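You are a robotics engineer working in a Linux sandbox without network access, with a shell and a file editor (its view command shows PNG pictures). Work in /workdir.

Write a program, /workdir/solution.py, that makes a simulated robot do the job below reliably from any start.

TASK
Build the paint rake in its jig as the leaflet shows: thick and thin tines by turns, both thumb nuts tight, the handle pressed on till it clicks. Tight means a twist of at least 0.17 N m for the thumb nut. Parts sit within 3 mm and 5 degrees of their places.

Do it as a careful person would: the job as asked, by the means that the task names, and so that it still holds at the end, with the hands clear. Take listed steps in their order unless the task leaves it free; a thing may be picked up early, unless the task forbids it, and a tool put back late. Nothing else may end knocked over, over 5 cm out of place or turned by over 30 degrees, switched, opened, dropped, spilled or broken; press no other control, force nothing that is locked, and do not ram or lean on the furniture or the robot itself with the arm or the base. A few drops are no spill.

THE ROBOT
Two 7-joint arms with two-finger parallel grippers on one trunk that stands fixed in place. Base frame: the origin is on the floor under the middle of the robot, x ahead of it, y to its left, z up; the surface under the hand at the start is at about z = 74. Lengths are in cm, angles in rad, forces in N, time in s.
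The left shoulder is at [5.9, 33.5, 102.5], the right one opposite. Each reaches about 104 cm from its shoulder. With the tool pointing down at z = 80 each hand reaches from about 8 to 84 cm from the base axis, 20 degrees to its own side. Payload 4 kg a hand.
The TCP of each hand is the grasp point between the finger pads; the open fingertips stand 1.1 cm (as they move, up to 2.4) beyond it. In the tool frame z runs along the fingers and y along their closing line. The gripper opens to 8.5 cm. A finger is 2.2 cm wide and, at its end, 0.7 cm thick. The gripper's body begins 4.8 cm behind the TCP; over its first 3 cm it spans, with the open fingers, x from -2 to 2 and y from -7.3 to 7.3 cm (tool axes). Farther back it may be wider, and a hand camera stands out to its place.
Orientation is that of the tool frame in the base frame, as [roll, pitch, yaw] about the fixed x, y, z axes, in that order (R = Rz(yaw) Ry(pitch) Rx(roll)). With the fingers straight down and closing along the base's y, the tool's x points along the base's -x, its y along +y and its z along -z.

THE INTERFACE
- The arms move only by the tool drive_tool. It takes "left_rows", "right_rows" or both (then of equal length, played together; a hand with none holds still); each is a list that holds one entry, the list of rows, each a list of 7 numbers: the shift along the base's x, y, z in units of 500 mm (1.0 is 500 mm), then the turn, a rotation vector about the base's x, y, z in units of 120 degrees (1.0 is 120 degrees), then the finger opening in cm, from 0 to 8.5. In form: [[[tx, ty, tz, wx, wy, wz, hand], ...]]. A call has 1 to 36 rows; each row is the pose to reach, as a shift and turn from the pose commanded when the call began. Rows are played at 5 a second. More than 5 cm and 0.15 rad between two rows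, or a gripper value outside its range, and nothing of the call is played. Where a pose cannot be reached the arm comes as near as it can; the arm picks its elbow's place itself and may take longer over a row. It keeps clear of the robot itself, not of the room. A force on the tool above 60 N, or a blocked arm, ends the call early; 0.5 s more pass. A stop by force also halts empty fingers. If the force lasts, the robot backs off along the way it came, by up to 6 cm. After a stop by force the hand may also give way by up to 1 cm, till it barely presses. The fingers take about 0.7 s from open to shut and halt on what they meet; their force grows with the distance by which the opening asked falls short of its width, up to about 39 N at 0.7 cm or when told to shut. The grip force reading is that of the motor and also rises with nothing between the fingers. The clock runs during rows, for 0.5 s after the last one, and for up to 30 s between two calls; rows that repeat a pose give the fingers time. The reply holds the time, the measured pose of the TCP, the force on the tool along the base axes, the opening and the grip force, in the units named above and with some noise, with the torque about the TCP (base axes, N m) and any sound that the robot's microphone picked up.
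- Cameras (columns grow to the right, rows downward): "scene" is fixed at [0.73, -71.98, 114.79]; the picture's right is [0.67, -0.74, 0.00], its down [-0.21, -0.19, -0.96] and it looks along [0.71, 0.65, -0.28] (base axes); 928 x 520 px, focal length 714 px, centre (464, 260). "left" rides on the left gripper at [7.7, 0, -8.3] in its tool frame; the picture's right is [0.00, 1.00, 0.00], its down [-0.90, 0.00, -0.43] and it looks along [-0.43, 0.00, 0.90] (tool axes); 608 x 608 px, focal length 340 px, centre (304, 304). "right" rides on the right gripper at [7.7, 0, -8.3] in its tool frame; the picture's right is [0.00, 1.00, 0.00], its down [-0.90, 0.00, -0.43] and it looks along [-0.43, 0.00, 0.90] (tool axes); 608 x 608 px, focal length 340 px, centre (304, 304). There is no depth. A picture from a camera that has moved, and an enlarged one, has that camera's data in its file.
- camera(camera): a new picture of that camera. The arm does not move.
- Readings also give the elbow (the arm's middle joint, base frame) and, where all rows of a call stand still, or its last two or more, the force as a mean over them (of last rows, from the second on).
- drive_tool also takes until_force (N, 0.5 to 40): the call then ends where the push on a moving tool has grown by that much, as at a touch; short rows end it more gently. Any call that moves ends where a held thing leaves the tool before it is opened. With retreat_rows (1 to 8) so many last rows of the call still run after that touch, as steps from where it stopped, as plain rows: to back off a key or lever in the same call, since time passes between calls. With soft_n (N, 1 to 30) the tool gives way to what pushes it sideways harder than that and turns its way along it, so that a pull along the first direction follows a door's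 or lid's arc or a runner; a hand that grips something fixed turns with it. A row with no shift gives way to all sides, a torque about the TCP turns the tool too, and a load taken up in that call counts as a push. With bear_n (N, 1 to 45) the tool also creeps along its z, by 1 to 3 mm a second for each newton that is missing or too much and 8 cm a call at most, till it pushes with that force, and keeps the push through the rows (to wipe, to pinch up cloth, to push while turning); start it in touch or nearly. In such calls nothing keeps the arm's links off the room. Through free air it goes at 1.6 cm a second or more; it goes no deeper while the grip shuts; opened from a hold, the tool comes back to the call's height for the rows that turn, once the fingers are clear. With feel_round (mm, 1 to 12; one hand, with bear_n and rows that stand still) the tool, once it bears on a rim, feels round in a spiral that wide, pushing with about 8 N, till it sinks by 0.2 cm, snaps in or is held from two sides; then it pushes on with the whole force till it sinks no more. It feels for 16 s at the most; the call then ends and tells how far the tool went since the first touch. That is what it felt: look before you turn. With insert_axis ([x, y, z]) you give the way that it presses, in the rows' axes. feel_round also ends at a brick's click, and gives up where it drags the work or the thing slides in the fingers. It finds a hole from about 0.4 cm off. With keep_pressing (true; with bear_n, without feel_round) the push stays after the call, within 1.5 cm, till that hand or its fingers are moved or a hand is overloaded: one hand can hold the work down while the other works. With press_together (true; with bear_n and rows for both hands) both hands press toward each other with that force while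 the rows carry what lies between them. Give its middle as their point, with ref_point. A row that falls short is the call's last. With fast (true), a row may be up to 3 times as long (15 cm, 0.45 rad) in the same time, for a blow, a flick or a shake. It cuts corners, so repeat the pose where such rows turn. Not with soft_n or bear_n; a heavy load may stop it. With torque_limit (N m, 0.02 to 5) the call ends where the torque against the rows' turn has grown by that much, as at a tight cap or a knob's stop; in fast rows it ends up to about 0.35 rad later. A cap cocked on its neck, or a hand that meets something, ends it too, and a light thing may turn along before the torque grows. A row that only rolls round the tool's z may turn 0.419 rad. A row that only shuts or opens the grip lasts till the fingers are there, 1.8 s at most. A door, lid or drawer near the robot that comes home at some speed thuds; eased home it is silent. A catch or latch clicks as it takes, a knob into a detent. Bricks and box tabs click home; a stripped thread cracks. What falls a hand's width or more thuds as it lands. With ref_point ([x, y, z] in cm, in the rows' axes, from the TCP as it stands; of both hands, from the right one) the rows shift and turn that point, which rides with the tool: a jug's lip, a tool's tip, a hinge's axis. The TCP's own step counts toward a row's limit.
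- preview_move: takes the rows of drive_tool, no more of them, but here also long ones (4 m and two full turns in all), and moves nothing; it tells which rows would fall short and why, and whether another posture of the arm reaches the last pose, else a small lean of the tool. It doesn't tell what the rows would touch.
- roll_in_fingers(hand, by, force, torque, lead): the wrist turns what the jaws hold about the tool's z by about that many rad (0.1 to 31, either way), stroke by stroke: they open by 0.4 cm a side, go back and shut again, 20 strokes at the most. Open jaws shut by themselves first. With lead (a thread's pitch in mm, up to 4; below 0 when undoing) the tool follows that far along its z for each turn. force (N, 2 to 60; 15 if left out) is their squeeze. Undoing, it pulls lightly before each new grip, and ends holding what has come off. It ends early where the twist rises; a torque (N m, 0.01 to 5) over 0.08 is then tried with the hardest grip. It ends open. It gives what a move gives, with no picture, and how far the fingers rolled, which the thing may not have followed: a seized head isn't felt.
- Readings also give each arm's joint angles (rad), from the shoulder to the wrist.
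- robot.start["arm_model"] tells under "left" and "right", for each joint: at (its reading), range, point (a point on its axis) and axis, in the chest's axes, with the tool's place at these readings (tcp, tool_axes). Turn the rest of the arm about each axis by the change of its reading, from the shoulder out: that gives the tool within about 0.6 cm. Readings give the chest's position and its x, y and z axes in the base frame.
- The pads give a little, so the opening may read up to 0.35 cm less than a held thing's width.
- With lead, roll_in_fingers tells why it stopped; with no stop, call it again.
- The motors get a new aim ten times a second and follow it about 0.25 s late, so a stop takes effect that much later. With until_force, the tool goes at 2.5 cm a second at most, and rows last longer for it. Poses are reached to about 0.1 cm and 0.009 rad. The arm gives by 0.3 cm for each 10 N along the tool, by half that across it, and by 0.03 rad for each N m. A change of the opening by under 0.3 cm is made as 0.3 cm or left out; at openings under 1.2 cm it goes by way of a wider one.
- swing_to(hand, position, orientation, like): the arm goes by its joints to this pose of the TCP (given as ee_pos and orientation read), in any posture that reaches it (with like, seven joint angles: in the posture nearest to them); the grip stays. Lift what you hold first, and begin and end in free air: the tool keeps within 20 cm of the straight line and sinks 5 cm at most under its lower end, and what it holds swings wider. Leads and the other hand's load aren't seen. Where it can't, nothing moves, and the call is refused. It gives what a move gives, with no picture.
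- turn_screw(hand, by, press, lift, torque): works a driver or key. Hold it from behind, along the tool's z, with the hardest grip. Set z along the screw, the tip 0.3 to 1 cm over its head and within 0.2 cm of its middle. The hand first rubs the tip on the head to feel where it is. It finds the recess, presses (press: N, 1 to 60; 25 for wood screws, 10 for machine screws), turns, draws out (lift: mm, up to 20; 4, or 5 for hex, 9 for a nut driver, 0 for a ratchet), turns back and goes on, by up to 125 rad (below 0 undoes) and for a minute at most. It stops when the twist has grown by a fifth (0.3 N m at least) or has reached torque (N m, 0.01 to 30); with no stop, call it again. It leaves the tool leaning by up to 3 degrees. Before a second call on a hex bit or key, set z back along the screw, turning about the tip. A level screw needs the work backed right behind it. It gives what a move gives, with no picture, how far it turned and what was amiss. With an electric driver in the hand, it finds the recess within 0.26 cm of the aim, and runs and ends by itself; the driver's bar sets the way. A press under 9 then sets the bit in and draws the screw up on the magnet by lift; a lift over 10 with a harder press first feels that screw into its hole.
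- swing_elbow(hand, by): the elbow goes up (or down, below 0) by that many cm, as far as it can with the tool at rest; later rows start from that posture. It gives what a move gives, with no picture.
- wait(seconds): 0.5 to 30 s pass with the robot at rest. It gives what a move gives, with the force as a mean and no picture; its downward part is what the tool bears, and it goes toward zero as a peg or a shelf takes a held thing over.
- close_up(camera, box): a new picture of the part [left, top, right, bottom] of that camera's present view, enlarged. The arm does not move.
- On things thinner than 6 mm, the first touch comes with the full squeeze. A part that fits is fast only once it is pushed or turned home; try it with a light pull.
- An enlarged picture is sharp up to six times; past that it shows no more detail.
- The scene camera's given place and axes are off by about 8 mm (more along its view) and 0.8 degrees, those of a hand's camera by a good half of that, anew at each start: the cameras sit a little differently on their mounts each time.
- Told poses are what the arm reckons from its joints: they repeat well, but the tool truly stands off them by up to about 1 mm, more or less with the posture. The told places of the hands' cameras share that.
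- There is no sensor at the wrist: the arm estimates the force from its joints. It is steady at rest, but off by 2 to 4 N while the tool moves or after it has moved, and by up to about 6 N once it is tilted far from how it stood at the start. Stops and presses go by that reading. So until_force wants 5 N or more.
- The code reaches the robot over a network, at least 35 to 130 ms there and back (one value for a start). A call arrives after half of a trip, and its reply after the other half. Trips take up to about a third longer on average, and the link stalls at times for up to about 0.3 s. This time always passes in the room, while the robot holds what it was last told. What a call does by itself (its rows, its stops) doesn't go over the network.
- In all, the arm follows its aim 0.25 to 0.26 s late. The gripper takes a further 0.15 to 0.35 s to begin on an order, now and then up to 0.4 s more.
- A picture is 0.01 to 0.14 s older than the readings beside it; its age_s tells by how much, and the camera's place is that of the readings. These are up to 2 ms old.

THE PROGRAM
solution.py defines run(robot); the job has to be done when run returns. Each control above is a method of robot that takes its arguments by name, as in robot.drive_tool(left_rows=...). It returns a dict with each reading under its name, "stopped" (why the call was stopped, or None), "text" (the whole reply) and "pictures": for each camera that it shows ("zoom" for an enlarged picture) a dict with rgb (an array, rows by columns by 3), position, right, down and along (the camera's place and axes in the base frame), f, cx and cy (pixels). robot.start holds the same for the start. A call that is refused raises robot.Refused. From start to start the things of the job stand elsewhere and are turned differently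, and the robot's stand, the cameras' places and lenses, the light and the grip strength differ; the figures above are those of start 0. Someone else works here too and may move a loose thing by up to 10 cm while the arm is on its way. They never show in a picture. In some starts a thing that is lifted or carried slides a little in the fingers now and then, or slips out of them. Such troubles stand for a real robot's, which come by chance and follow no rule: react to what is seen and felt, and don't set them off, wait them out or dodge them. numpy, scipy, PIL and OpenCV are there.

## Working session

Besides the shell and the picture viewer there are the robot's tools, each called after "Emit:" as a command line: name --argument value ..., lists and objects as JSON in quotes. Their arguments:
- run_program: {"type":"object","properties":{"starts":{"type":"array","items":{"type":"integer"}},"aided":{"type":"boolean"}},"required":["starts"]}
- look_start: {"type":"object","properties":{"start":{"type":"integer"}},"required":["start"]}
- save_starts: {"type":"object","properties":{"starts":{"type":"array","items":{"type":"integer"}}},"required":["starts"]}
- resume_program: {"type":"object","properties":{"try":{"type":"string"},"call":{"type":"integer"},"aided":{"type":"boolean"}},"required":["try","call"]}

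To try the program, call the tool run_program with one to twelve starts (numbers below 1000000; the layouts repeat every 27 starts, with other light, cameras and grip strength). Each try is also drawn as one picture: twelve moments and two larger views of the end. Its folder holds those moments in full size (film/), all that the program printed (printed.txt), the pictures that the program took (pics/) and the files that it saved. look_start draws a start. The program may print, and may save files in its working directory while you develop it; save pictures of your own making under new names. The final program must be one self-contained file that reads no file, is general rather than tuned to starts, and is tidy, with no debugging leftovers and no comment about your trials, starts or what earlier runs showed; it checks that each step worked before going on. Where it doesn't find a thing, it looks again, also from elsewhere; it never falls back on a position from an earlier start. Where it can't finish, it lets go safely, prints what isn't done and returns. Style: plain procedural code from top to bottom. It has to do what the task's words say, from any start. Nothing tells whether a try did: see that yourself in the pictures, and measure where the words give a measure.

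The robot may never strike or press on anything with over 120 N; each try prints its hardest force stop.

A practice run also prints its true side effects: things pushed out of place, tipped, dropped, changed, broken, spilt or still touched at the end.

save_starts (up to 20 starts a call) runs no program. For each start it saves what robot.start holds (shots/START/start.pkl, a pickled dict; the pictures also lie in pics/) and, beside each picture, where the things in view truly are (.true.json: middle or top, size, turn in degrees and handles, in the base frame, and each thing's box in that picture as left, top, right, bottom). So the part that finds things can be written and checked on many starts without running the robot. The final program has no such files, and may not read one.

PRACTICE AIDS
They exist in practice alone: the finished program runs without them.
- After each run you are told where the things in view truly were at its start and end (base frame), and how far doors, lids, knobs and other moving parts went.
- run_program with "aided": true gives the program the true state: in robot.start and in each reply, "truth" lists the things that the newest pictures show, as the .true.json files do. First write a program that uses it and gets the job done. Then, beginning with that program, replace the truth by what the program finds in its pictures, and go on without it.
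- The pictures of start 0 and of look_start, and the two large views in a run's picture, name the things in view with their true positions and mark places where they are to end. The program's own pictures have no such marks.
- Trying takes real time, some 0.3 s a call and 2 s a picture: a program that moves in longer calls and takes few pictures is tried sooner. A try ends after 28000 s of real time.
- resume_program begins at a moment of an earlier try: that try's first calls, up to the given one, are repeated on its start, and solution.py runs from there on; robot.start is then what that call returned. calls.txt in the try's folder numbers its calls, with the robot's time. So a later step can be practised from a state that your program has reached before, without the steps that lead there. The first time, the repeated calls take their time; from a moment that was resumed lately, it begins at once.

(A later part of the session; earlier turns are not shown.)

```bash
cd /workdir; cat src/35_survey.py; cat src/70_job.py
```

```text
# ---------------------------------------------------------------- looking round

NEEDED = {"clamp": 1, "spine": 1, "handle": 1, "nut": 2, "thick": 4, "thin": 3}
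EASY_JOINTS = [-0.3, 0.3, -0.1, 1.7, 0.0, 1.2, 1.8]
ROOM_BEYOND_RACK = 32   # the hands keep within this of the tine rack's middle, as a wall runs along that side
last_seen = []          # parts that have gone missing, as they last were


def is_wound_up(hand):
    return (np.abs(now[hand + "_joint angles"])[[0, 2, 4]] > (1.4, 1.4, 1.6)).any()


def unwind(hand, p, r):
    """Where the shoulder or the wrist has wound itself up, swing to a pose in the easy posture."""
    if is_wound_up(hand):
        try:
            call("swing_to", hand=hand, position=p.tolist(), like=EASY_JOINTS,
                 orientation=Rotation.from_matrix(r).as_euler("xyz").tolist())
        except Mishap as mishap:
            print("The %s arm keeps its posture: %s" % (hand, mishap))


def park(hand):
    """Take a hand up and out of the way."""
    place, axes = np.array([42, 40 * SIDE[hand], 102]), pointing(-SIDE[hand] * np.pi / 2)
    p, r = tool(hand)
    if np.linalg.norm(p - place) < 1:
        return
    if p[2] < 96 or np.linalg.norm(p - tool(OTHER[hand])[0]) < 15:
        p = p - 5 * r[:, 2]
        go(hand, p)
        back = 8 if stretch(hand, p, r) > ARM_REACH - 8 else 0
        go(hand, at_height(p - back * unit(flat(p - shoulder[hand])), max(p[2], 99)))
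    unwind(hand, place, axes)
    go(hand, place, axes, None if hand in held else 8.5)
    if np.linalg.norm(tool(hand)[0] - place) > 10:
        raise Mishap("the %s hand was stopped on its way" % hand)
    unwind(hand, place, axes)


def park_both():
    for hand in sorted(HANDS, key=lambda hand: hand in held):
        park(hand)


def view_from(hand, target, distance, yaw, z=-UP, radius=None):
    """A picture from about that distance, cut to a radius round the target, as a list that is empty without room."""
    for farther in (0, 5, 10):
        p, r = viewpoint(hand, target, distance + farther, yaw, z, 0.15)
        if reachable(hand, p, r) and room_at(hand, p, r, enough=4) >= 4:
            travel(hand, p, r, margin=3.5)
            return [enlarged(hand, target, radius) if radius else picture(hand)]
    return []


def tour(hand, shift):
    """Pictures of this hand's half of the table from many sides; y and bearings are those of the right hand."""
    stops = [(62, -30, 36, 140, 0, 0), (52, -14, 30, 90, 0, 0), (58, -4, 38, 60, 60, 20), (68, -26, 38, 0, 0, 22),
             (56, -22, 28, -60, 0, 0), (58, -16, 32, -110, 30, 20), (60, -34, 34, -30, -70, 24),
             (48, -12, 30, 20, 170, 14), (64, -22, 34, 110, -30, 24)]
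    mirror = -SIDE[hand]
    views = []
    for x, y, distance, yaw, toward, lean in stops:
        yaw, toward, lean = np.radians([yaw * mirror, toward * mirror, lean])
        views += view_from(hand, np.array([x - shift, y * mirror, table["z"]]), distance, yaw, leaning(toward, lean))
    park(hand)
    return views


def is_set_up():
    return len(table_tint) == len(HANDS)


def near_edge(views):
    """How far ahead the table's colour begins."""
    grid = level_grid(np.array([30, 0, table["z"]]), 20, 1.0)
    colours = top_view(views, grid, [])
    bare = colours.any(axis=2) & (np.hypot(colours[..., 0], colours[..., 1]) < 0.12) & (colours[..., 2] > -0.6)
    return grid[0, np.argmax(bare.mean(axis=0) > 0.6), 0]


def set_up_cameras():
    """Find how the cameras sit, and the table's colour, height and edge; gives the pictures taken for that."""
    told_mount.clear()
    park_both()
    views, marks = [], []
    for hand in ("right", "left"):
        own_views = tour(hand, 0)
        tie_to_tool(hand, own_views)
        for shift in (4, 8, None):
            points = calibrate(hand, own_views, np.array([57, 18 * SIDE[hand], table["z"] + 0.3]))
            if points is not None:
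                break
            if shift is None:
                raise Trouble("the %s camera finds too few landmarks" % hand)
            own_views += tour(hand, shift)
        grid = level_grid(np.array([55, 15 * SIDE[hand], table["z"]]), 35, 0.8)
        table_tint[hand] = np.median(np.vstack([tint(sample(view, project(view, grid)))[in_sight(view, grid)]
                                                for view in own_views]), axis=0)
        views += own_views
        marks += list(points[:, 2])
    table["z"] = np.median([z for z in marks if abs(z - table["z"]) < 0.5])
    table["front"] = near_edge(views)
    return views


def move_jig_to(found):
    """Note a new pose of the jig; what is mounted in it goes along."""
    jig = all_of("jig")[0]
    r = frame(found["r"][:, 0] * np.sign(found["r"][:, 0] @ jig["r"][:, 0]), found["r"][:, 2])
    for thing in mounted.values():
        thing.update(p=found["p"] + r @ own(jig, thing["p"]), r=r @ jig["r"].T @ thing["r"])
    jig.update(p=found["p"], r=r)


def look_closer(kind, target, radius):
    """Search a small place in enlarged pictures from several sides; gives the part, if there, as a list."""
    hand = "left" if target[1] > 0 else "right"
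    outward = bearing(target - shoulder[hand])
    radius += FOOTPRINTS[kind][-1][0] / 2
    park(OTHER[hand])
    views = []
    for side, lean in ((0, 0), (1.6, 0.4), (0, 0.4), (-1.6, 0.4), (3.1, 0.3)):
        views += view_from(hand, target, 24, outward + 0.6 * np.sin(side), leaning(outward + side, lean), radius)
    park(hand)
    found = search(kind, views, target, radius, others_than()) if len(views) > 1 else []
    log('  closer',kind,target,radius,len(views),[(t['p'].round(1),round(t['score'],2)) for t in found]); dump_views(views,'close') #D
    return [thing for thing in found[:1] if fits_well(thing, 0.1)]


def missing(kind):
    return NEEDED[kind] - len(all_of(kind))


def search_area(kind):
    """The middle and radius of where a kind may be: all that the hands reach, or for tines, round rack and jig."""
    stands = [stand["p"] for stand in all_of("rack") + all_of("jig")]
    return (np.mean(stands, axis=0), 42) if kind in BORE and len(stands) == 2 else (np.array([62, -3, 0]), 55)


def take_stock(views):
    """Find the jig, the stands and all loose parts in the views; look closer where one seems to be or last was."""
    last_seen.extend(thing for thing in things if thing["kind"] in NEEDED and is_loose(thing))
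    things[:] = others_than(*last_seen) + [thing for thing, _, _ in held.values()]
    if not all_of("leaflet"):
        things.extend(find_leaflet(views))
    for kind in STANDS:
        for found in search(kind, views, *search_area(kind), others_than(*all_of(kind)))[:1]:
            if not fits_well(found):
                continue
            if not all_of(kind):
                things.append(found)
            elif kind == "jig":
                move_jig_to(found)
            else:
                all_of(kind)[0].update(found)
    for rack in all_of("rack"):
        table["left"] = min(table["left"], rack["p"][1] + ROOM_BEYOND_RACK)
    dump_views(views) #D
    doubts = []
    for kind in filter(missing, NEEDED):
        found = search(kind, views, *search_area(kind), others_than(), missing(kind))
        doubts += [(thing, middle_of(thing), 3) for thing in found[:missing(kind) + 2]]
        things.extend(thing for thing in found if thing["score"] > SURE_FIT)
    last_seen[:] = [thing for thing in last_seen if missing(thing["kind"]) and not is_known(thing, things)]
    doubts += [(thing, at_height(middle_of(thing), table["z"] + 2), 12) for thing in last_seen[::-1][:4]]
    looked_at = []
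    for thing, place, radius in doubts:
        if missing(thing["kind"]) and not is_known(thing, things + looked_at):
            things.extend(look_closer(thing["kind"], place, radius))
            looked_at.append(thing)
    for t in things: log('  stock',t['kind'],t['p'],t['r'][:,2],'yaw%.0f'%np.degrees(bearing(t['r'][:,0])),'s%.2f'%t['score']) #D


def look_round(shift):
    park_both()
    take_stock(tour("right", shift) + tour("left", shift))


# ---------------------------------------------------------------- the job

ATTEMPTS = 8


def easiest(kind):
    """The hand and the loose part of that kind that it best takes next, or None. One on the rake comes first."""
    usual = "left" if kind in BORE else "right"
    choices = []
    for thing in filter(is_loose, all_of(kind)):
        in_the_way = clearance(thing, mounted.values(), floor=False) < 1
        for awkward in (False, True):
            grips = [(best_grip(hand, thing, others_than(thing), awkward), hand) for hand in HANDS]
            choices += [(grip[0] + 3 * (hand != usual) + 10 * awkward - 20 * in_the_way, hand, thing)
                        for grip, hand in grips if grip]
            if any(grip for grip, _ in grips):
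                break
    return min(choices, key=lambda choice: choice[0])[1:] if choices else None


def pick_one(kind):
    choice = easiest(kind)
    if choice is None:
        if any(drag_clear(thing) for thing in filter(is_loose, all_of(kind))):
            raise Mishap("the %s first had to be dragged clear" % NAMES[kind])
        raise Mishap("no %s is found where a hand can grip it" % NAMES[kind])
    hand, thing = choice
    park(OTHER[hand])
    pick(hand, thing)


def fetch(kind, along):
    """Get a part into a hand so that it can be mounted; gives that hand."""
    for _ in range(6):
        if not held:
            pick_one(kind)
        (hand, (thing, _, _)), = held.items()
        if is_wound_up(hand):
            park(hand)
        r = tool(hand)[1]
        if ready_to_mount(thing, r) and seating_axes(hand, seat_of(kind, along)) is not None:
            return hand
        if kind == "nut" or slant_of(thing, r) < 0.9 or not hand_over(hand):
            put_down(hand)
    raise Mishap("the %s cannot be gripped the right way" % NAMES[kind])


def lay_in(kind, along):
    """Put the spine, a tine or the clamp bar in its place."""
    bring_jig_near()
    hand = fetch(kind, along)
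    thing = held[hand][0]
    lower_in(hand, along, -0.1, 0.8 if kind in BORE else 0.25)
    let_go(hand, 1.0, 4.0)
    if not sits_right(hand, thing, along):
        raise Mishap("the %s does not sit right" % NAMES[kind])
    mounted[kind, along] = thing


def survey():
    if not is_set_up():
        take_stock(set_up_cameras())
    if not all_of("jig"):
        raise Mishap("the jig is not found")
    all_of("jig")[0]["home"] = all_of("jig")[0]["p"].copy()


def secure_handle():
    """Lay the handle on the table if it lies so near the board's edge that a jolt would send it rolling."""
    bring_jig_near()
    for board, handle in product(all_of("board"), all_of("handle")):
        inside = (SHAPES["board"]["solids"][0][1] - abs(own(board, middle_of(handle))))[:2].min()
        if not held and 0 < inside < 2.5 and abs(handle["r"][2, 2]) < 0.1:
            pick_one("handle")
    if held:
        put_down(*held)


def inspect_rake():
    """Look whether the clamp bar, the nuts and the handle, which cover the rest, still sit as they should."""
    jig = all_of("jig")[0]
    hand = min(HANDS, key=lambda hand: np.linalg.norm(jig["p"] - shoulder[hand]))
    park(OTHER[hand])
    outward = bearing(jig["p"] - shoulder[hand])
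    views = [view for side in (-1.2, 0, 1.2)
             for view in view_from(hand, jig["p"] + 9 * UP, 27, outward + side / 2, leaning(outward + side, 0.4), 15)]
    for (kind, along), thing in mounted.items():
        if kind in ("clamp", "nut", "handle") and not is_seated(thing, along, views, 0.4):
            raise Mishap("the %s is not seen in its place" % NAMES[kind])


def keep_trying(step, *arguments):
    """Do a step; after a mishap, look at everything anew and begin it again."""
    for attempt in range(ATTEMPTS):
        try:
            if attempt and is_set_up():
                look_round(3 * (attempt % 3))
                if held and attempt % 2 == 0:
                    put_down(*held)
            return step(*arguments)
        except Mishap as mishap:
            reason = str(mishap)
            print("At %.0f s: %s." % (now["t"], reason))
            log('MISHAP t%.0f'%now['t'],reason); give_up_early() #D
    raise Trouble(reason)


def leave_safely():
    """Set down what a hand holds and take both hands away from the work."""
    for _ in range(3):
        try:
            park_both()
            if held:
                put_down(*held)
            return park_both()
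        except Mishap as mishap:
            print("While clearing the hands: %s." % mishap)


def run(the_robot):
    global robot
    robot = the_robot
    take_readings(robot.start)
    for hand in HANDS:
        asked[hand] = 8.5
        shoulder[hand] = np.array([5.9, 33.5 * SIDE[hand], 102.5])
    steps = [("find the parts", survey), ("keep the handle from rolling off", secure_handle),
             ("lay the spine in the jig", lay_in, "spine", 0)]
    steps += [("put in a " + NAMES[kind], lay_in, kind, along) for kind in HOLES for along in HOLES[kind]]
    steps += [("lay the clamp bar on", lay_in, "clamp", 0)]
    steps += [("screw a thumb nut on", put_nut_on, along) for along in STUDS]
    steps += [("tighten the thumb nuts", tighten_nuts), ("press the handle on", press_handle_on),
              ("slide the jig back to its place", put_jig_back), ("look the rake over", inspect_rake)]
    try:
        while steps:
            log('=====',steps[0][0],steps[0][2:]) #D
            keep_trying(*steps[0][1:])
            steps.pop(0)
        print("The rake is built.")
    except Trouble as trouble:
        print("Stopped: %s. Not done: %s." % (trouble, "; ".join(step[0] for step in steps)))
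    leave_safely()
```

```bash
cd /workdir; cat src/40_pick.py
```

```text
# ---------------------------------------------------------------- picking up and putting down

# Where a kind is gripped for mounting (points of its own frame, the best first), its width there,
# and how far the fingertips should reach past that point.
GRIPS = {
    "spine": ([(u, 0, 0.7) for u in (0, 2, -2, 4, -4, 6, -6)], 2.6, 0.5),
    "clamp": ([(u, 0, 0.5) for u in (0, 2, -2, 4, -4, 6, -6)], 2.6, 0.32),
    "nut": ([(0, 0, 0.6)], 2.45, 0.35),
    "thick": ([(0, 0, 0.5)], 1.2, 0.3),
    "thin": ([(0, 0, 0.5)], 1.2, 0.3),
    "handle": ([(0, 0, 5.8)], 2.7, 1.0),
}
# The same for a part that lies on its side.
SIDE_GRIPS = {
    "spine": ([(u, 0, 0.7) for u in (4, -4, 6, -6, 2, -2)], 1.4, 0.8),
    "clamp": ([(u, 0, 0.5) for u in (4, -4, 6, -6, 2, -2)], 1.0, 0.8),
    "nut": ([(0, 0, 0.6)], 2.45, 0.5),
    "thick": ([(0, 0, -1.5), (0, 0, -2.2)], 0.72, 0.35),
    "thin": ([(0, 0, -1.5), (0, 0, -2.2)], 0.41, 0.3),
    "handle": ([(0, 0, 1.1)], 2.8, 1.0),
}
HELD_FIRM = (0.08, 0.1, 0.05, 0.02, 0.03, 0.02)
HELD_LOOSE = (0.7, 0.2, 0.7, 0.1, 0.3, 0.1)


def slant_of(thing, r):
    """The angle by which a tool with these axes is off from straight above the thing's top."""
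    return angle_between(-r[:, 2], thing["r"][:, 2])


def ready_to_mount(thing, r):
    return slant_of(thing, r) < (0.07 if thing["kind"] == "nut" else 0.35)


def offered_face(giver):
    """The side by which the other hand is to take the held thing: its top, or first a flank of an upturned bar."""
    thing, _, grip_r = held[giver]
    return np.array([0.0, 1.0, 0.0]) if thing["kind"] in BARS and grip_r[2, 2] > 0.8 else UP


def ways_in(hand, thing, awkward):
    """Directions from which the fingers may come at a thing."""
    if OTHER[hand] in held:
        return [-thing["r"] @ offered_face(OTHER[hand])]
    faces = np.vstack([thing["r"].T, -thing["r"].T])[[1, 2, 4, 5] if thing["kind"] in BARS else [2, 5]]
    outward = bearing(thing["p"] - shoulder[hand])
    leans = (0.3, 0.6, 0.85, 1.1) if awkward else (0.15, 0.3, 0.45)
    sides = np.arange(8) * np.pi / 4 if awkward else (0, 0.7, -0.7, 1.6, -1.6)
    slanted = [leaning(outward + side, lean) for lean in leans for side in sides]
    return [way for way in faces if way[2] < -0.7] + [-UP] + slanted


def grip_spots(thing, r, awkward):
    """Where a tool with these axes may grip a thing, as (cost, the place of the fingertips, width)."""
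    kind, across = thing["kind"], abs(r[:, 1] @ thing["r"])
    from_side = across[2] > across[1] if kind in BARS else slant_of(thing, r) > 0.9
    points, width, past = (SIDE_GRIPS if from_side else GRIPS)[kind]
    spots_on = [(point, width) for point in points]
    if awkward and kind in BARS:
        spots_on += [((u, *points[0][1:]), width) for u in (8, -8, 11, -11)]
    elif awkward and from_side and kind == "handle":
        spots_on += [((0, 0, 5.0), 2.7), ((0, 0, 6.8), 2.7)]
    elif awkward and from_side and kind in BORE:
        spots_on += [((0, 0, 0.5), 1.2), ((0, 0, -3.2), width)]
    askew = np.arccos(min(across.max(), 1)) if kind in BARS else 0
    return [(6 * askew + 0.2 * rank + 4 * short + abs(aside), place_of(thing, point) + r @ (aside, 0, past - short),
             width + 2.4 * np.sin(askew))
            for rank, (point, width) in enumerate(spots_on) for aside in ((0, 0.6, -0.6) if awkward else [0])
            for short in (0, 0.1, 0.2, 0.4, 0.7) if short < past - 0.05]


def grip_choices(hand, thing, awkward):
    """Ways to grip a thing where it is, as (cost, place, axes, width), the cheapest first."""
    axis = thing["r"][:, 0 if thing["kind"] in BARS else 2]
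    choices = []
    for z in ways_in(hand, thing, awkward):
        end_on = abs(z @ axis) > 0.99
        for x in [thing["r"] @ heading(k * np.pi / 8) for k in range(16)] if end_on else (axis, -axis):
            r = frame(x, z)
            roll = twist(hand, middle_of(thing), r)
            cost = 3 * angle_between(z, -UP) + 3 * (not ready_to_mount(thing, r))
            cost += 0.3 * x[1] * SIDE[hand] + 0.15 * roll ** 2
            for more, tips, width in grip_spots(thing, r, awkward) if abs(roll) < TWIST_LIMIT - 0.1 else []:
                p = tips - fingertips(width) * z
                if all(ARM_FOLD < stretch(hand, q, r) < ARM_REACH for q in (p, p - 7 * z)):
                    choices.append((cost + more, p, r, width))
    return sorted(choices, key=lambda choice: choice[0])


def best_grip(hand, thing, obstacles, awkward=False):
    """The cheapest grip with room for the fingers, as (cost, place, axes, width, opening), or None."""
    obstacles = [other for other in obstacles if np.linalg.norm(other["p"] - thing["p"]) < 65]
    best = None
    for cost, p, r, width in grip_choices(hand, thing, awkward)[:3000 if awkward else 600]:
        if best and cost > best[0]:
            break
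        if clearance(hand_body(p, r, width), obstacles) < 0.08 or not reachable(hand, p, r):
            continue
        for spare in (1.6, 0.9, 0.5):
            room = clearance(hand_body(p - 0.4 * r[:, 2], r, width + spare), obstacles, 0.5)
            worth = cost + 6 * (0.5 - room) + 0.5 / spare
            if room > 0.1 and (not best or worth < best[0]):
                best = worth, p, r, width, width + spare
    return best


def look_again(thing, views, reach=1.0, slack=FREE):
    """Refit a thing that should be where it was; tells whether it is."""
    found = fit(thing, views, reach, slack, others=others_than(thing))
    note('look',thing,found) #D
    if fits_well(found):
        thing.update(found)
    return fits_well(found)


def is_other_tine(thing, views):
    """Whether a tine has the colour of the other kind of tine rather than its own."""
    if thing["kind"] not in BORE:
        return False
    shares = {kind: colour_share(dict(thing, kind=kind), views, others_than(thing)) for kind in BORE}
    return max(shares.values()) > shares[thing["kind"]] + 0.4


def take_hold(hand, thing):
    p, r = tool(hand)
    held[hand] = thing, (thing["p"] - p) @ r, r.T @ thing["r"]


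def check_hold(hand):
    """Measure how the held thing sits in the fingers; gives the picture.

    One picture tells distance poorly, so the last measure counts strongly unless the thing has slid."""
    thing = held[hand][0]
    view = enlarged(hand, skin(thing), 0.8)
    bare = dict(view, moving=view["moving"][:1])
    p, r = tool(hand)
    firm = fit(thing, [bare], 0.3, HELD_FIRM, r)
    slid = fit(thing, [bare], 1.2, HELD_LOOSE, r)
    note('hold',thing,firm,tool(hand)[1],[bare]) #D
    if not fits_well(firm, 0.1) and not fits_well(slid, 0.1):
        view = enlarged(hand, skin(thing), 4)
        bare, pads = dict(view, moving=view["moving"][:1]), p + 1.7 * r[:, 2]
        for pivot in [turn(angle * r[:, 1]) for angle in (0, 0.3, -0.3, 0.6, -0.6, 0.9, -0.9)]:
            guess = part(thing["kind"], pads + pivot @ (thing["p"] - pads), pivot @ thing["r"])
            slid = max(slid, fit(guess, [bare], 1.2, HELD_LOOSE, r), key=lambda one: one["score"])
    moved = np.linalg.norm(firm["p"] - thing["p"]) > 0.15 or slid["score"] > firm["score"] + 0.04
    if moved: note('hold',thing,slid,tool(hand)[1],[bare]) #D
    found = slid if moved and slid["score"] > firm["score"] - 0.04 else firm
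    if not fits_well(found):
        raise Mishap("the %s is not seen in the fingers" % NAMES[thing["kind"]])
    thing.update(found)
    take_hold(hand, thing)
    return dict(view, moving=bare["moving"] + [dict(thing)])


def come_in(hand, p, r, beside):
    """Move the open fingers the last stretch to a pose, feeling for anything in their way."""
    for _ in range(3):
        if not drive(hand, p - tool(hand)[0], step=0.4, until_force=10)["stopped"]:
            settle(hand, p, r, [(0, 0, 2)], 0.06, 2)
            return
        if np.linalg.norm(p - tool(hand)[0]) < 0.35:
            return
        drive(hand, -0.5 * r[:, 2])
    drive(hand, -3 * r[:, 2])
    raise Mishap("the fingers met something beside the %s" % NAMES[beside])


def grasp(hand, thing):
    """Come up to a thing, which the other hand may be holding, and shut the fingers on it."""
    def plan():
        obstacles = others_than(thing) + [hand_body(*tool(OTHER[hand]), opening(OTHER[hand]))]
        return best_grip(hand, thing, obstacles) or best_grip(hand, thing, obstacles, awkward=True)

    views = []
    for back in (7.0, 3.0):
        grip = plan()
        if grip is None:
            raise Mishap("no room to grip the %s" % NAMES[thing["kind"]])
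        _, p, r, width, gap = grip
        travel(hand, p - back * r[:, 2], r, gap)
        views.append(enlarged(hand, skin(thing), 1.5))
        if not look_again(thing, views, 0.8, (0.5, 0.5, 0.15, 0.05, 0.05, 0.1)) or is_other_tine(thing, views):
            raise Mishap("the %s is not where it was" % NAMES[thing["kind"]])
        if OTHER[hand] in held:
            take_hold(OTHER[hand], thing)
    log('  grasp',hand,thing['kind'],'colour',[round(colour_share(dict(thing,kind=k),views,others_than(thing)),2) for k in ([thing['kind']]+[k for k in BORE if k!=thing['kind']]*(thing['kind'] in BORE))],'cost %.1f'%grip[0],'z',r[:,2],'tips',own(thing,p+fingertips(width)*r[:,2]),'gap',round(gap,1)) #D
    _, p, r, width, gap = plan() or grip
    travel(hand, p - 3 * r[:, 2], r, gap)
    settle(hand, p - 2 * r[:, 2], r, [(0, 0, 2)], 0.06, 3)
    come_in(hand, p, r, thing["kind"])
    if abs(set_fingers(hand, 0) - width) > min(0.7, width / 2):
        set_fingers(hand, gap)
        drive(hand, -3 * r[:, 2])
        raise Mishap("the fingers missed the %s" % NAMES[thing["kind"]])
    take_hold(hand, thing)


def way_out(hand):
    """The level draw after which the held thing lifts clear of whatever is over it."""
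    p, r = tool(hand)

    def trouble(draw):
        points = [p + 0.4 * UP + k * draw for k in np.linspace(0.2, 1, 5)] + [p + draw + h * UP for h in range(1, 11)]
        return sum(0.4 - room_at(hand, q, r, enough=0.4) for q in points) + 0.02 * np.linalg.norm(draw)

    if trouble(np.zeros(3)) < 0.3:
        return np.zeros(3)
    return min((length * heading(k * np.pi / 6) for length in (0, 1.5, 3, 5, 7) for k in range(12)), key=trouble)


def pick(hand, thing):
    """Grasp a thing and lift it; one that does not stand upright may first have to come out from under something."""
    grasp(hand, thing)
    upright = thing["r"][2, 2] > 0.95 and (thing["kind"] in BORE or tool(hand)[1][2, 2] < -0.95)
    draw = np.zeros(3) if upright else way_out(hand)
    if draw.any():
        log('  draw',draw) #D
        drive(hand, 0.4 * UP)
        drive(hand, draw, step=0.5, until_force=10)
    drive(hand, UP * (5.0 if thing["kind"] in BORE else 3.0))
    check_hold(hand)


def drag_clear(thing):
    """Press shut fingertips on a part that lies too close to something and drag it out; tells whether it could."""
    points, obstacles = skin(thing), others_than(thing)
    top = at_height(points[points[:, 2] > points[:, 2].max() - 0.1].mean(axis=0), points[:, 2].max())
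    hand = min(HANDS, key=lambda hand: np.linalg.norm(top - shoulder[hand]))

    def room(way):
        return sum(clearance(slid_by(thing, k * way + lift * UP), obstacles, 4, floor=False)
                   for k, lift in product((1, 2, 3), (0, 3)))

    ways = sorted((heading(k * np.pi / 6) for k in range(12)), key=room, reverse=True)[:4]
    for lean, way, behind, facing in product((0, 0.25), ways, (0.7, 0.3, 0), (1, -1)):
        r = frame(facing * way, leaning(bearing(-way), lean))
        p = top - behind * way - fingertips(0) * r[:, 2] + 1.1 * lean * UP
        if all(reachable(hand, p + k * way + 4 * UP, r)
               and clearance(hand_body(p + k * way, r, 0), obstacles, floor=False) > 0.05 for k in range(4)):
            log('  drag',thing['kind'],top,'way',way,behind,facing,lean) #D
            park(OTHER[hand])
            travel(hand, p + 4 * UP, r, 0)
            settle(hand, p + 2 * UP, r, [(0, 0, 2)], 0.06, 3)
            if drive(hand, -2.8 * UP, step=0.2, until_force=6)["stopped"]:
                drive(hand, 3 * way, step=0.2, bear_n=6)
            drive(hand, 4 * UP)
            return True
    return False


def let_go(hand, spare=1.2, back=3.0):
    held.pop(hand, None)
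    set_fingers(hand, min(opening(hand) + spare, 8.5))
    drive(hand, -back * tool(hand)[1][:, 2])


def free_spots(hand):
    """Where the held thing may lie till it is gripped anew, as (cost, spot, what it lies on): near and well inside."""
    thing = held[hand][0]
    places = [(np.array([table["front"] + ahead, y, table["z"]]), [])
              for ahead, y in product(range(13, 50, 3), range(-30, 28, 3))]
    if thing["kind"] == "nut":
        places += [(place_of(board, (u, v, 0.9)), [board])
                   for board, u, v in product(all_of("board"), range(-6, 7, 3), range(-4, 5, 4))]
    takers = (hand, "right") if thing["kind"] == "nut" else HANDS
    return [(0.01 * np.linalg.norm(spot - middle_of(thing)) + 0.04 * max(table["front"] + 22 - spot[0], 0), spot, under)
            for spot, under in places
            if all(stretch(taker, spot + 10 * UP, pointing(0)) < ARM_REACH - 1 for taker in takers)
            and all(distance_to(other, spot[None]) > 4 for other in others_than(*under))]


def put_down(hand):
    """Set the held thing on a free spot, as near to a steady rest as the gripper allows."""
    thing, grip_p, grip_r = held[hand]
    lying = thing["kind"] in (*BORE, "handle") and slant_of(thing, tool(hand)[1]) > 0.35

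    def righting(top):
        return swing(top, unit(flat(top)) if lying else UP * np.sign(top[2]) if thing["kind"] == "nut" else UP)

    turns = []
    for yaw, share in product(np.arange(0, 2 * np.pi, np.pi / 6), (1, 0.85, 0.7, 0.55, 0.4, 0)):
        needed = righting(pointing(yaw) @ grip_r[:, 2])
        r = turn(share * needed) @ pointing(yaw)
        gripper, load = bodies_at(hand, -r @ grip_p, r, opening(hand) + 1)
        height = max(0.2 - skin(gripper)[:, 2].min(), -skin(load)[:, 2].min())
        fall = height + skin(load)[:, 2].min()
        turns.append(((1 - share) * np.linalg.norm(needed) + 2 * fall + 0.03 * wrap(yaw) ** 2, height, r))
    choices = product(sorted(turns, key=lambda choice: choice[0])[:24], free_spots(hand))
    for (_, height, r), (_, spot, under) in sorted(choices, key=lambda pair: 3 * pair[0][0] + pair[1][0]):
        p = spot + height * UP - r @ grip_p
        if reachable(hand, p, r) and reachable(hand, p + 4 * UP, r) and all(
                clearance(body, others_than(*under), 3, floor=False) >= 3 for body in bodies_at(hand, p, r)):
            break
    else:
        raise Mishap("no free spot for the %s" % NAMES[thing["kind"]])
    log('  put down',thing['kind'],'from',thing['p'],'at',spot,'z',r[:,2]) #D
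    travel(hand, p + 4 * UP, r)
    drive(hand, -4.1 * UP, step=0.3, until_force=6)
    let_go(hand, 1.0, 4.0)
    thing["r"] = turn(righting(thing["r"][:, 2])) @ thing["r"]
    thing["p"] = thing["p"] + UP * (spot[2] - skin(thing)[:, 2].min())


def meeting_poses(giver):
    """Poses that hold the thing out toward the other hand, the handiest first."""
    _, grip_p, grip_r = held[giver]
    face = grip_r @ offered_face(giver)
    apart = unit(UP + face)
    poses = []
    for ahead, height, aside, roll in product((44, 50, 56), (85, 90, 96, 103), (0, 0.35, -0.35, 0.7, -0.7), range(16)):
        toward_taker = frame(UP, heading(aside - SIDE[giver] * np.pi / 2))
        r = toward_taker @ turn(UP * roll * np.pi / 8) @ frame([1, 1, 0], apart).T
        p = np.array([ahead, 0, height]) - r @ grip_p
        downward = r @ (UP - face) @ [0.2, 0, -1]
        if r[2, 2] < 0.1 and reachable(giver, p, r):
            cramped = 3 * max(0.45 - wrist_bend(giver, p, r), 0) + 0.15 * twist(giver, p, r) ** 2
            poses.append((0.05 * height + abs(aside) - 3 * downward + cramped, p, r))
    return [pose[1:] for pose in sorted(poses, key=lambda pose: pose[0])]


def hand_over(giver):
    """Pass the held thing to the other hand; tells whether there is a way to."""
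    taker = OTHER[giver]
    park(taker)
    for p, r in meeting_poses(giver)[:200]:
        gripper, load = bodies_at(giver, p, r)
        if room_at(giver, p, r, enough=3) >= 3:
            grip = best_grip(taker, load, others_than() + [gripper])
            if grip and clearance(hand_body(*grip[1:3], grip[4]), others_than(), 3) >= 3:
                break
    else:
        return False
    travel(giver, p, r)
    check_hold(giver)
    grasp(taker, held[giver][0])
    let_go(giver, 1.5, 7.0)
    park(giver)
    check_hold(taker)
    return True
```

```bash
cd /workdir; cat src/50_seat.py src/55_fasten.py src/60_jig.py
```

```text
# ---------------------------------------------------------------- setting a part into its place

# For each kind: what it goes onto, at which height of that, and how far over its seat it first meets it.
SEATS = {"spine": ("jig", POCKET_FLOOR, 0.8), "thick": ("spine", 1.4, 4.0), "thin": ("spine", 1.4, 4.0),
         "clamp": ("spine", 2.4, 2.1), "nut": ("spine", 3.4, 1.1), "handle": ("clamp", 1.0, 1.4)}
LEADS = {"spine": [(-11, 0, 0), (11, 0, 0)], "clamp": [(x, 0, 0) for x in STUDS], "nut": [(0, 0, 0)],
         "thick": [(0, 0, -4)], "thin": [(0, 0, -4)], "handle": [(0, 0, 0)]}
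HOVER = 0.5


def seat_of(kind, along):
    """A part of that kind as it would sit in its place."""
    base = all_of(SEATS[kind][0])[0]
    return part(kind, place_of(base, (along, 0, SEATS[kind][1])), base["r"])


def fallen_into_place(kind, along):
    """The loose part that has slipped onto its stud or pin, or None."""
    seat = seat_of(kind, along)
    for thing in filter(is_loose, all_of(kind)):
        if (abs(middle_of(thing) - middle_of(seat)) < (0.4, 0.4, 1.0)).all() and abs(thing["r"][2, 2]) > 0.97:
            return thing
    return None


def tool_for(hand, seat, like):
    """The pose, with axes like the given ones, that has the held thing in the seat."""
    _, grip_p, grip_r = held[hand]
    x = like @ grip_r[:, 0]
    if seat["kind"] in BARS:
        x = seat["r"][:, 0] * np.sign(x @ seat["r"][:, 0])
    r = frame(x, seat["r"][:, 2]) @ grip_r.T
    return seat["p"] - r @ grip_p, r


def seating_axes(hand, seat):
    """The tool's axes that suit the seat best."""
    across = bearing(seat["r"][:, 0])
    choices = []
    for yaw in across + np.arange(0, 2 * np.pi, np.pi / 4 if seat["kind"] in ("nut", "handle") else np.pi):
        p, r = tool_for(hand, seat, pointing(yaw))
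        high = p + UP * (SEATS[seat["kind"]][2] + 2)
        room = clearance(hand_body(high, r, opening(hand) + 1), others_than())
        if reachable(hand, high, r) and room > 0.5:
            choices.append((abs(twist(hand, p, r)) + 0.01 * r[0, 0], len(choices), r))
    return min(choices)[2] if choices else None


def line_up(hand, along):
    """Hold the part just over its place; gives the tool's place with the part seated."""
    kind = held[hand][0]["kind"]
    base, lift = all_of(SEATS[kind][0])[0], SEATS[kind][2] + HOVER
    seat = seat_of(kind, along)
    r = seating_axes(hand, seat)
    if r is None:
        raise Mishap("the place of the %s is out of reach" % NAMES[kind])
    p, r = tool_for(hand, seat, r)
    shown = place_of(seat, LEADS[kind]) + UP * SEATS[kind][2]
    offsets = [(-4, 3, -8), (1, -3, -2)] if kind in BARS else [(-7, 0, -3), (0, 5, -2), (0, -5, -2)]
    views = []
    for q in [p + UP * lift + r @ offset for offset in offsets]:
        if len(views) < 2 - (kind in BORE) and reachable(hand, q, r) and room_at(hand, q, r) > 0.8:
            travel(hand, q, r)
            views.append(enlarged(hand, shown, 3))
            see_base(base, views)
    for _ in range(3):
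        p, r = tool_for(hand, seat_of(kind, along), r)
        travel(hand, p + UP * lift, r)
        settle(hand, p + UP * lift, r, held[hand][1] + LEADS[kind] @ held[hand][2].T, 0.1, 2)
        before = own(seat_of(kind, along), place_of(held[hand][0], LEADS[kind]))
        view = check_hold(hand)
        if kind in BORE:
            see_base(base, views + [view])
        if abs(own(seat_of(kind, along), place_of(held[hand][0], LEADS[kind])) - before).max() < 0.2:
            break
    p, r = tool_for(hand, seat_of(kind, along), r)
    settle(hand, p + UP * lift, r, held[hand][1] + LEADS[kind] @ held[hand][2].T, 0.03)
    return p


def see_base(base, views):
    if not look_again(base, views, 0.6, (0.4, 0.4, 0.1, 0.01, 0.01, 0.03)):
        raise Mishap("the %s is not where it was" % NAMES[base["kind"]])


def short_of(hand, p):
    return tool(hand)[0][2] - p[2]


def lower_in(hand, along, aim, enough):
    """Lower the held part toward aim cm over its seat, again and again till it gets lower than enough."""
    kind = held[hand][0]["kind"]
    for _ in range(4):
        p = line_up(hand, along)
        drive(hand, -UP * (short_of(hand, p) - aim), step=0.2, until_force=8)
        log('short',round(short_of(hand,p),2),(tool(hand)[0]-p),force(hand)) #D
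        if short_of(hand, p) < enough:
            return
        drive(hand, UP * (SEATS[kind][2] + HOVER + 0.3 - short_of(hand, p)))
    raise Mishap("the %s does not go into its place" % NAMES[kind])


def is_seated(thing, along, views, within=0.25):
    """Whether the views show the part level in its place. It cannot be too low, though it may seem a little so."""
    seat = seat_of(thing["kind"], along)
    seen = look_again(thing, views, 0.8, (0.3, 0.3, 0.5, 0.03, 0.03, 0.03))
    off = thing["p"] - seat["p"]
    return (seen and abs(off[:2]).max() < within and -0.6 < off[2] < within
            and angle_between(thing["r"][:, 2], seat["r"][:, 2]) < 0.06)


def sits_right(hand, thing, along):
    """Look, from where the hand is and from beside that, whether a part sits in its place."""
    thing.update(seat_of(thing["kind"], along))
    p, r = tool(hand)
    views = [enlarged(hand, skin(thing), 1.0)]
    for offset in ((-6, 0, -1), (0, 5, -1), (0, -5, -1)):
        if len(views) < 2 and reachable(hand, p + r @ offset, r) and room_at(hand, p + r @ offset, r) > 0.8:
            travel(hand, p + r @ offset, r)
            views.append(enlarged(hand, skin(thing), 1.0))
    return is_seated(thing, along, views)


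# ---------------------------------------------------------------- the thumb nuts and the handle

PITCH = 0.1
FREE_TURNS = 4.5            # a nut has not met the clamp bar yet after these
SNUG, TIGHT = 0.26, 0.38    # N m, well over the twist asked for, as the wrist reads it roughly
NUT_GAP = 3.8


def see_nut(hand, nut, views=()):
    views = [*views, enlarged(hand, skin(nut), 1.5)]
    if not look_again(nut, views, 0.6, (0.15, 0.15, 0.4, 0.01, 0.01, 0.01)):
        for place in [place for place, thing in mounted.items() if thing is nut]:
            del mounted[place]
        raise Mishap("a nut is not seen on its stud")


def nut_grip(nut):
    return nut["p"] + UP * (0.35 + fingertips(2.45))


def come_to_nut(hand, nut):
    """Bring the open fingers round a nut that is on its stud."""
    r = pointing(bearing(nut["p"] - shoulder[hand]))
    travel(hand, nut_grip(nut) + r @ (-5, 0, -6), r, NUT_GAP + 0.5)
    views = [enlarged(hand, skin(nut), 1.5)]
    travel(hand, nut_grip(nut) + 3 * UP, r)
    see_nut(hand, nut, views)
    settle(hand, nut_grip(nut) + 2 * UP, r, [(0, 0, 2)], 0.06, 3)
    come_in(hand, nut_grip(nut), r, "nut")


def roll_nut(hand, nut, turns, torque=SNUG):
    """Screw the nut between the fingers down by so many turns; tells whether the twist rose to the torque first."""
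    goal = nut["turns"] + turns
    for _ in range(6):
        reply = call("roll_in_fingers", hand=hand, by=2 * np.pi * min(goal - nut["turns"], 2), force=15,
                     torque=torque, lead=10 * PITCH)
        asked[hand] = opening(hand)
        rolled = abs(reply["fingers rolled"]) / (2 * np.pi)
        nut.update(p=nut["p"] - UP * PITCH * rolled, turns=nut["turns"] + rolled)
        see_nut(hand, nut)
        settle(hand, nut_grip(nut), frame(tool(hand)[1][:, 0], -UP), [(0, 0, 2)], 0.05, 4)
        if "torque asked for" in (reply["stopped"] or ""):
            return True
        if goal - nut["turns"] < 0.05:
            break
    return False


def put_nut_on(along):
    """Set a nut on its stud and screw it most of the way down."""
    bring_jig_near()
    nut = mounted.get(("nut", along)) or fallen_into_place("nut", along)
    if nut and nut.get("turns", 0) > FREE_TURNS - 0.05:
        return
    if nut:
        hand, seat = "right", seat_of("nut", along)
        nut.update(p=middle_of(nut) - UP * MIDDLE["nut"], r=seat["r"])
        park("left")
        come_to_nut(hand, nut)
        nut["turns"] = np.clip(FREE_TURNS + 1 - (nut["p"] - seat["p"])[2] / PITCH, 0, FREE_TURNS - 0.1)
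    else:
        hand = fetch("nut", along)
        lower_in(hand, along, 0.5, 0.95)
        nut = held.pop(hand)[0]
        nut["turns"] = 0
    mounted["nut", along] = nut
    roll_nut(hand, nut, FREE_TURNS - nut["turns"])
    drive(hand, 4 * UP)


def tighten_nuts():
    """Screw the nuts down by turns, so that neither tips the clamp bar, till both are tight."""
    for along in STUDS:
        put_nut_on(along)
    park("left")
    snug, tight = set(), set()
    for along in STUDS * 10:
        nut = mounted["nut", along]
        come_to_nut("right", nut)
        if roll_nut("right", nut, 0.75):
            snug.add(along)
            if len(snug) == 2:
                roll_nut("right", nut, 0.18, TIGHT)
                tight.add(along)
        log('tighten',along,snug,tight,round(nut['turns'],2),'height',round(nut['p'][2]-seat_of('nut',along)['p'][2],2)) #D
        drive("right", 4 * UP)
        if along in tight and not sits_right("right", nut, along):
            raise Mishap("a nut is not down on the clamp bar")
        if len(tight) == 2:
            return
    raise Mishap("the nuts do not come tight")


def press_handle_on():
    """Press the handle onto its pin till it clicks."""
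    if ("handle", 0) in mounted:
        return
    bring_jig_near()
    handle = fallen_into_place("handle", 0)
    if handle:
        hand = "left"
        park("right")
        grasp(hand, handle)
    else:
        hand = fetch("handle", 0)
        handle = held[hand][0]
        lower_in(hand, 0, 0.1, 0.6)
    held.pop(hand)
    clicked = any("heard" in drive(hand, -1.5 * UP, step=0.1, until_force=push)["text"] for push in (24, 32, 40))
    if clicked:
        handle.update(seat_of("handle", 0))
        mounted["handle", 0] = handle
    let_go(hand, 1.5, 5.0)
    if not clicked:
        raise Mishap("the handle does not click")


# ---------------------------------------------------------------- sliding the jig

LOW = 0.25      # the height of fingertips that push the jig by the edge of its plate


def within_reach(jig, margin=0.0):
    """Whether the left hand reaches all holes and the pin, and the right one has room to turn both nuts."""
    work = [("left", u, 16) for u in HOLES["thick"]] + [("left", 0, 20)] + [("right", u, 16) for u in STUDS]
    if any(stretch(hand, place_of(jig, (u, 0, z)), pointing(0)) > ARM_REACH - margin for hand, u, z in work):
        return False
    turning = [hand_body(place_of(jig, (u, 0, 12)), pointing(yaw), NUT_GAP)
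               for u in STUDS for yaw in np.arange(-1.5, 1.6, 0.5)]
    return all(clearance(gripper, all_of("leaflet"), 5) > 2 + margin for gripper in turning)


def push_pose(jig, before, shift):
    """A hand, pose and opening with which both fingertips push the jig, already slid by before, by shift."""
    way, length = unit(shift), np.linalg.norm(shift)
    rake = list(mounted.values())
    rest = others_than(jig, *rake)
    jig, rake = slid_by(jig, before), [slid_by(thing, before) for thing in rake]
    steps = [way * s for s in np.linspace(0, length, int(length / 2) + 2)]
    least = min(1.0, clearance(jig, rest, floor=False) - 0.05)
    if any(clearance(slid_by(jig, step), rest, floor=False) < least for step in steps):
        return None
    if abs(way @ jig["r"][:, 1]) > 0.5:
        faces = [(-3.96, LOW, 8.5)]
    else:
        faces = [(-12.72, 3.8, 2.6)] + ([] if rake else [(9.27, 3.8, 2.6)]) + [(-13.48, LOW, 5.5)]
    hands = sorted(HANDS, key=lambda hand: np.linalg.norm(jig["p"] - shoulder[hand]))
    for on_post, on_plate in zip((0.18, 0.3, 0.1, 0, -0.1, -0.2, -0.35), (0.03, -0.08, 0.1, 0.15, -0.2, 0.2, -0.35)):
        for (distance, height, gap), hand, facing in product(faces, hands, (1, -1)):
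            lean = on_plate if height == LOW else on_post
            r = frame(facing * way, leaning(bearing(way), lean))
            tips = jig["p"] + way * (distance - 1.1 - 0.6) + UP * (height + 1.1 * abs(np.sin(lean)))
            p = tips - fingertips(gap) * r[:, 2]
            gripper = hand_body(p, r, gap)
            if (all(reachable(hand, q, r) for q in (p + 6 * UP, p + shift + 6 * UP))
                    and clearance(gripper, [jig], floor=False) > 0.25 and clearance(gripper, rake, floor=False) >= 1
                    and all(clearance(slid_by(gripper, step), rest, floor=False) > 0.7 for step in steps)):
                return hand, p, r, gap
    return None


def next_push(jig, will_do):
    """The first of at most two pushes, along the jig and across it, that bring it to a place that will do."""
    ticks = np.arange(-22.0, 23.0)
    for u, v in sorted(product(ticks, ticks), key=lambda uv: np.abs(uv).sum() + 3 * np.count_nonzero(uv)):
        legs = [leg for leg in (u * flat(jig["r"][:, 0]), v * flat(jig["r"][:, 1])) if leg.any()]
        if legs and will_do(slid_by(jig, sum(legs))):
            for first, *second in (legs, legs[::-1]):
                pose = push_pose(jig, np.zeros(3), first)
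                if pose and all(push_pose(jig, first, leg) for leg in second):
                    return first, pose
    raise Mishap("no free way to slide the jig")


def see_jig(hand):
    jig = all_of("jig")[0]
    outward = bearing(jig["p"] - shoulder[hand])
    views = [view for yaw in (-0.8, 0.8) for view in view_from(hand, jig["p"] + 3 * UP, 26, outward + yaw)]
    found = fit(jig, views, 2.0, ON_TABLE, others=others_than(jig))
    found = fit(found, views, 0.5, ON_TABLE, others=others_than(jig))
    note('jig',jig,found) #D
    if not fits_well(found):
        raise Mishap("the jig is not where it was")
    move_jig_to(found)


def push_along(hand, p, shift):
    """Push slowly from p on by shift, keeping the fingertips at their height; gives how far they went."""
    way, length = unit(shift), np.linalg.norm(shift)
    stops = 0
    for k in range(int(length) + 8):
        off = tool(hand)[0] - p
        if length - off @ way < 0.25 or stops == 3:
            break
        ahead = way * min(length - off @ way + 0.1, 0.6 if k < 6 else 2)
        level = UP * np.clip(0.03 * force(hand)[2] - off[2], -0.3, 0.3)
        stops += bool(drive(hand, ahead + level, step=0.2, until_force=40)["stopped"])
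    return (tool(hand)[0] - p) @ way


def slide_jig(done, will_do):
    """Push the jig over the table till it is at a place that counts as done; will_do is the stricter aim."""
    jig = all_of("jig")[0]
    for _ in range(6):
        if done(jig):
            return
        hand = next_push(jig, will_do)[1][0]
        park(OTHER[hand])
        see_jig(hand)
        shift, (hand, p, r, gap) = next_push(jig, will_do)
        log('push',hand,shift,p,r[:,2],gap) #D
        park(OTHER[hand])
        travel(hand, p + 5 * UP, r, gap)
        settle(hand, p + 4 * UP, r, within=0.1, tries=2)
        come_in(hand, p, r, "jig")
        move_jig_to(slid_by(jig, unit(shift) * max(push_along(hand, p, shift + 0.6 * unit(shift)) - 0.6, 0)))
        drive(hand, -1.8 * unit(shift))
        drive(hand, 6 * UP)
        see_jig(hand)
    if not done(jig):
        raise Mishap("the jig does not slide to where it should")


def bring_jig_near():
    if held and not within_reach(all_of("jig")[0]):
        put_down(*held)
    slide_jig(within_reach, lambda jig: within_reach(jig, 1.0))


def put_jig_back():
    home = all_of("jig")[0]["home"]
    slide_jig(lambda jig: np.linalg.norm(jig["p"] - home) < 2.5, lambda jig: np.linalg.norm(jig["p"] - home) < 1.2)
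```

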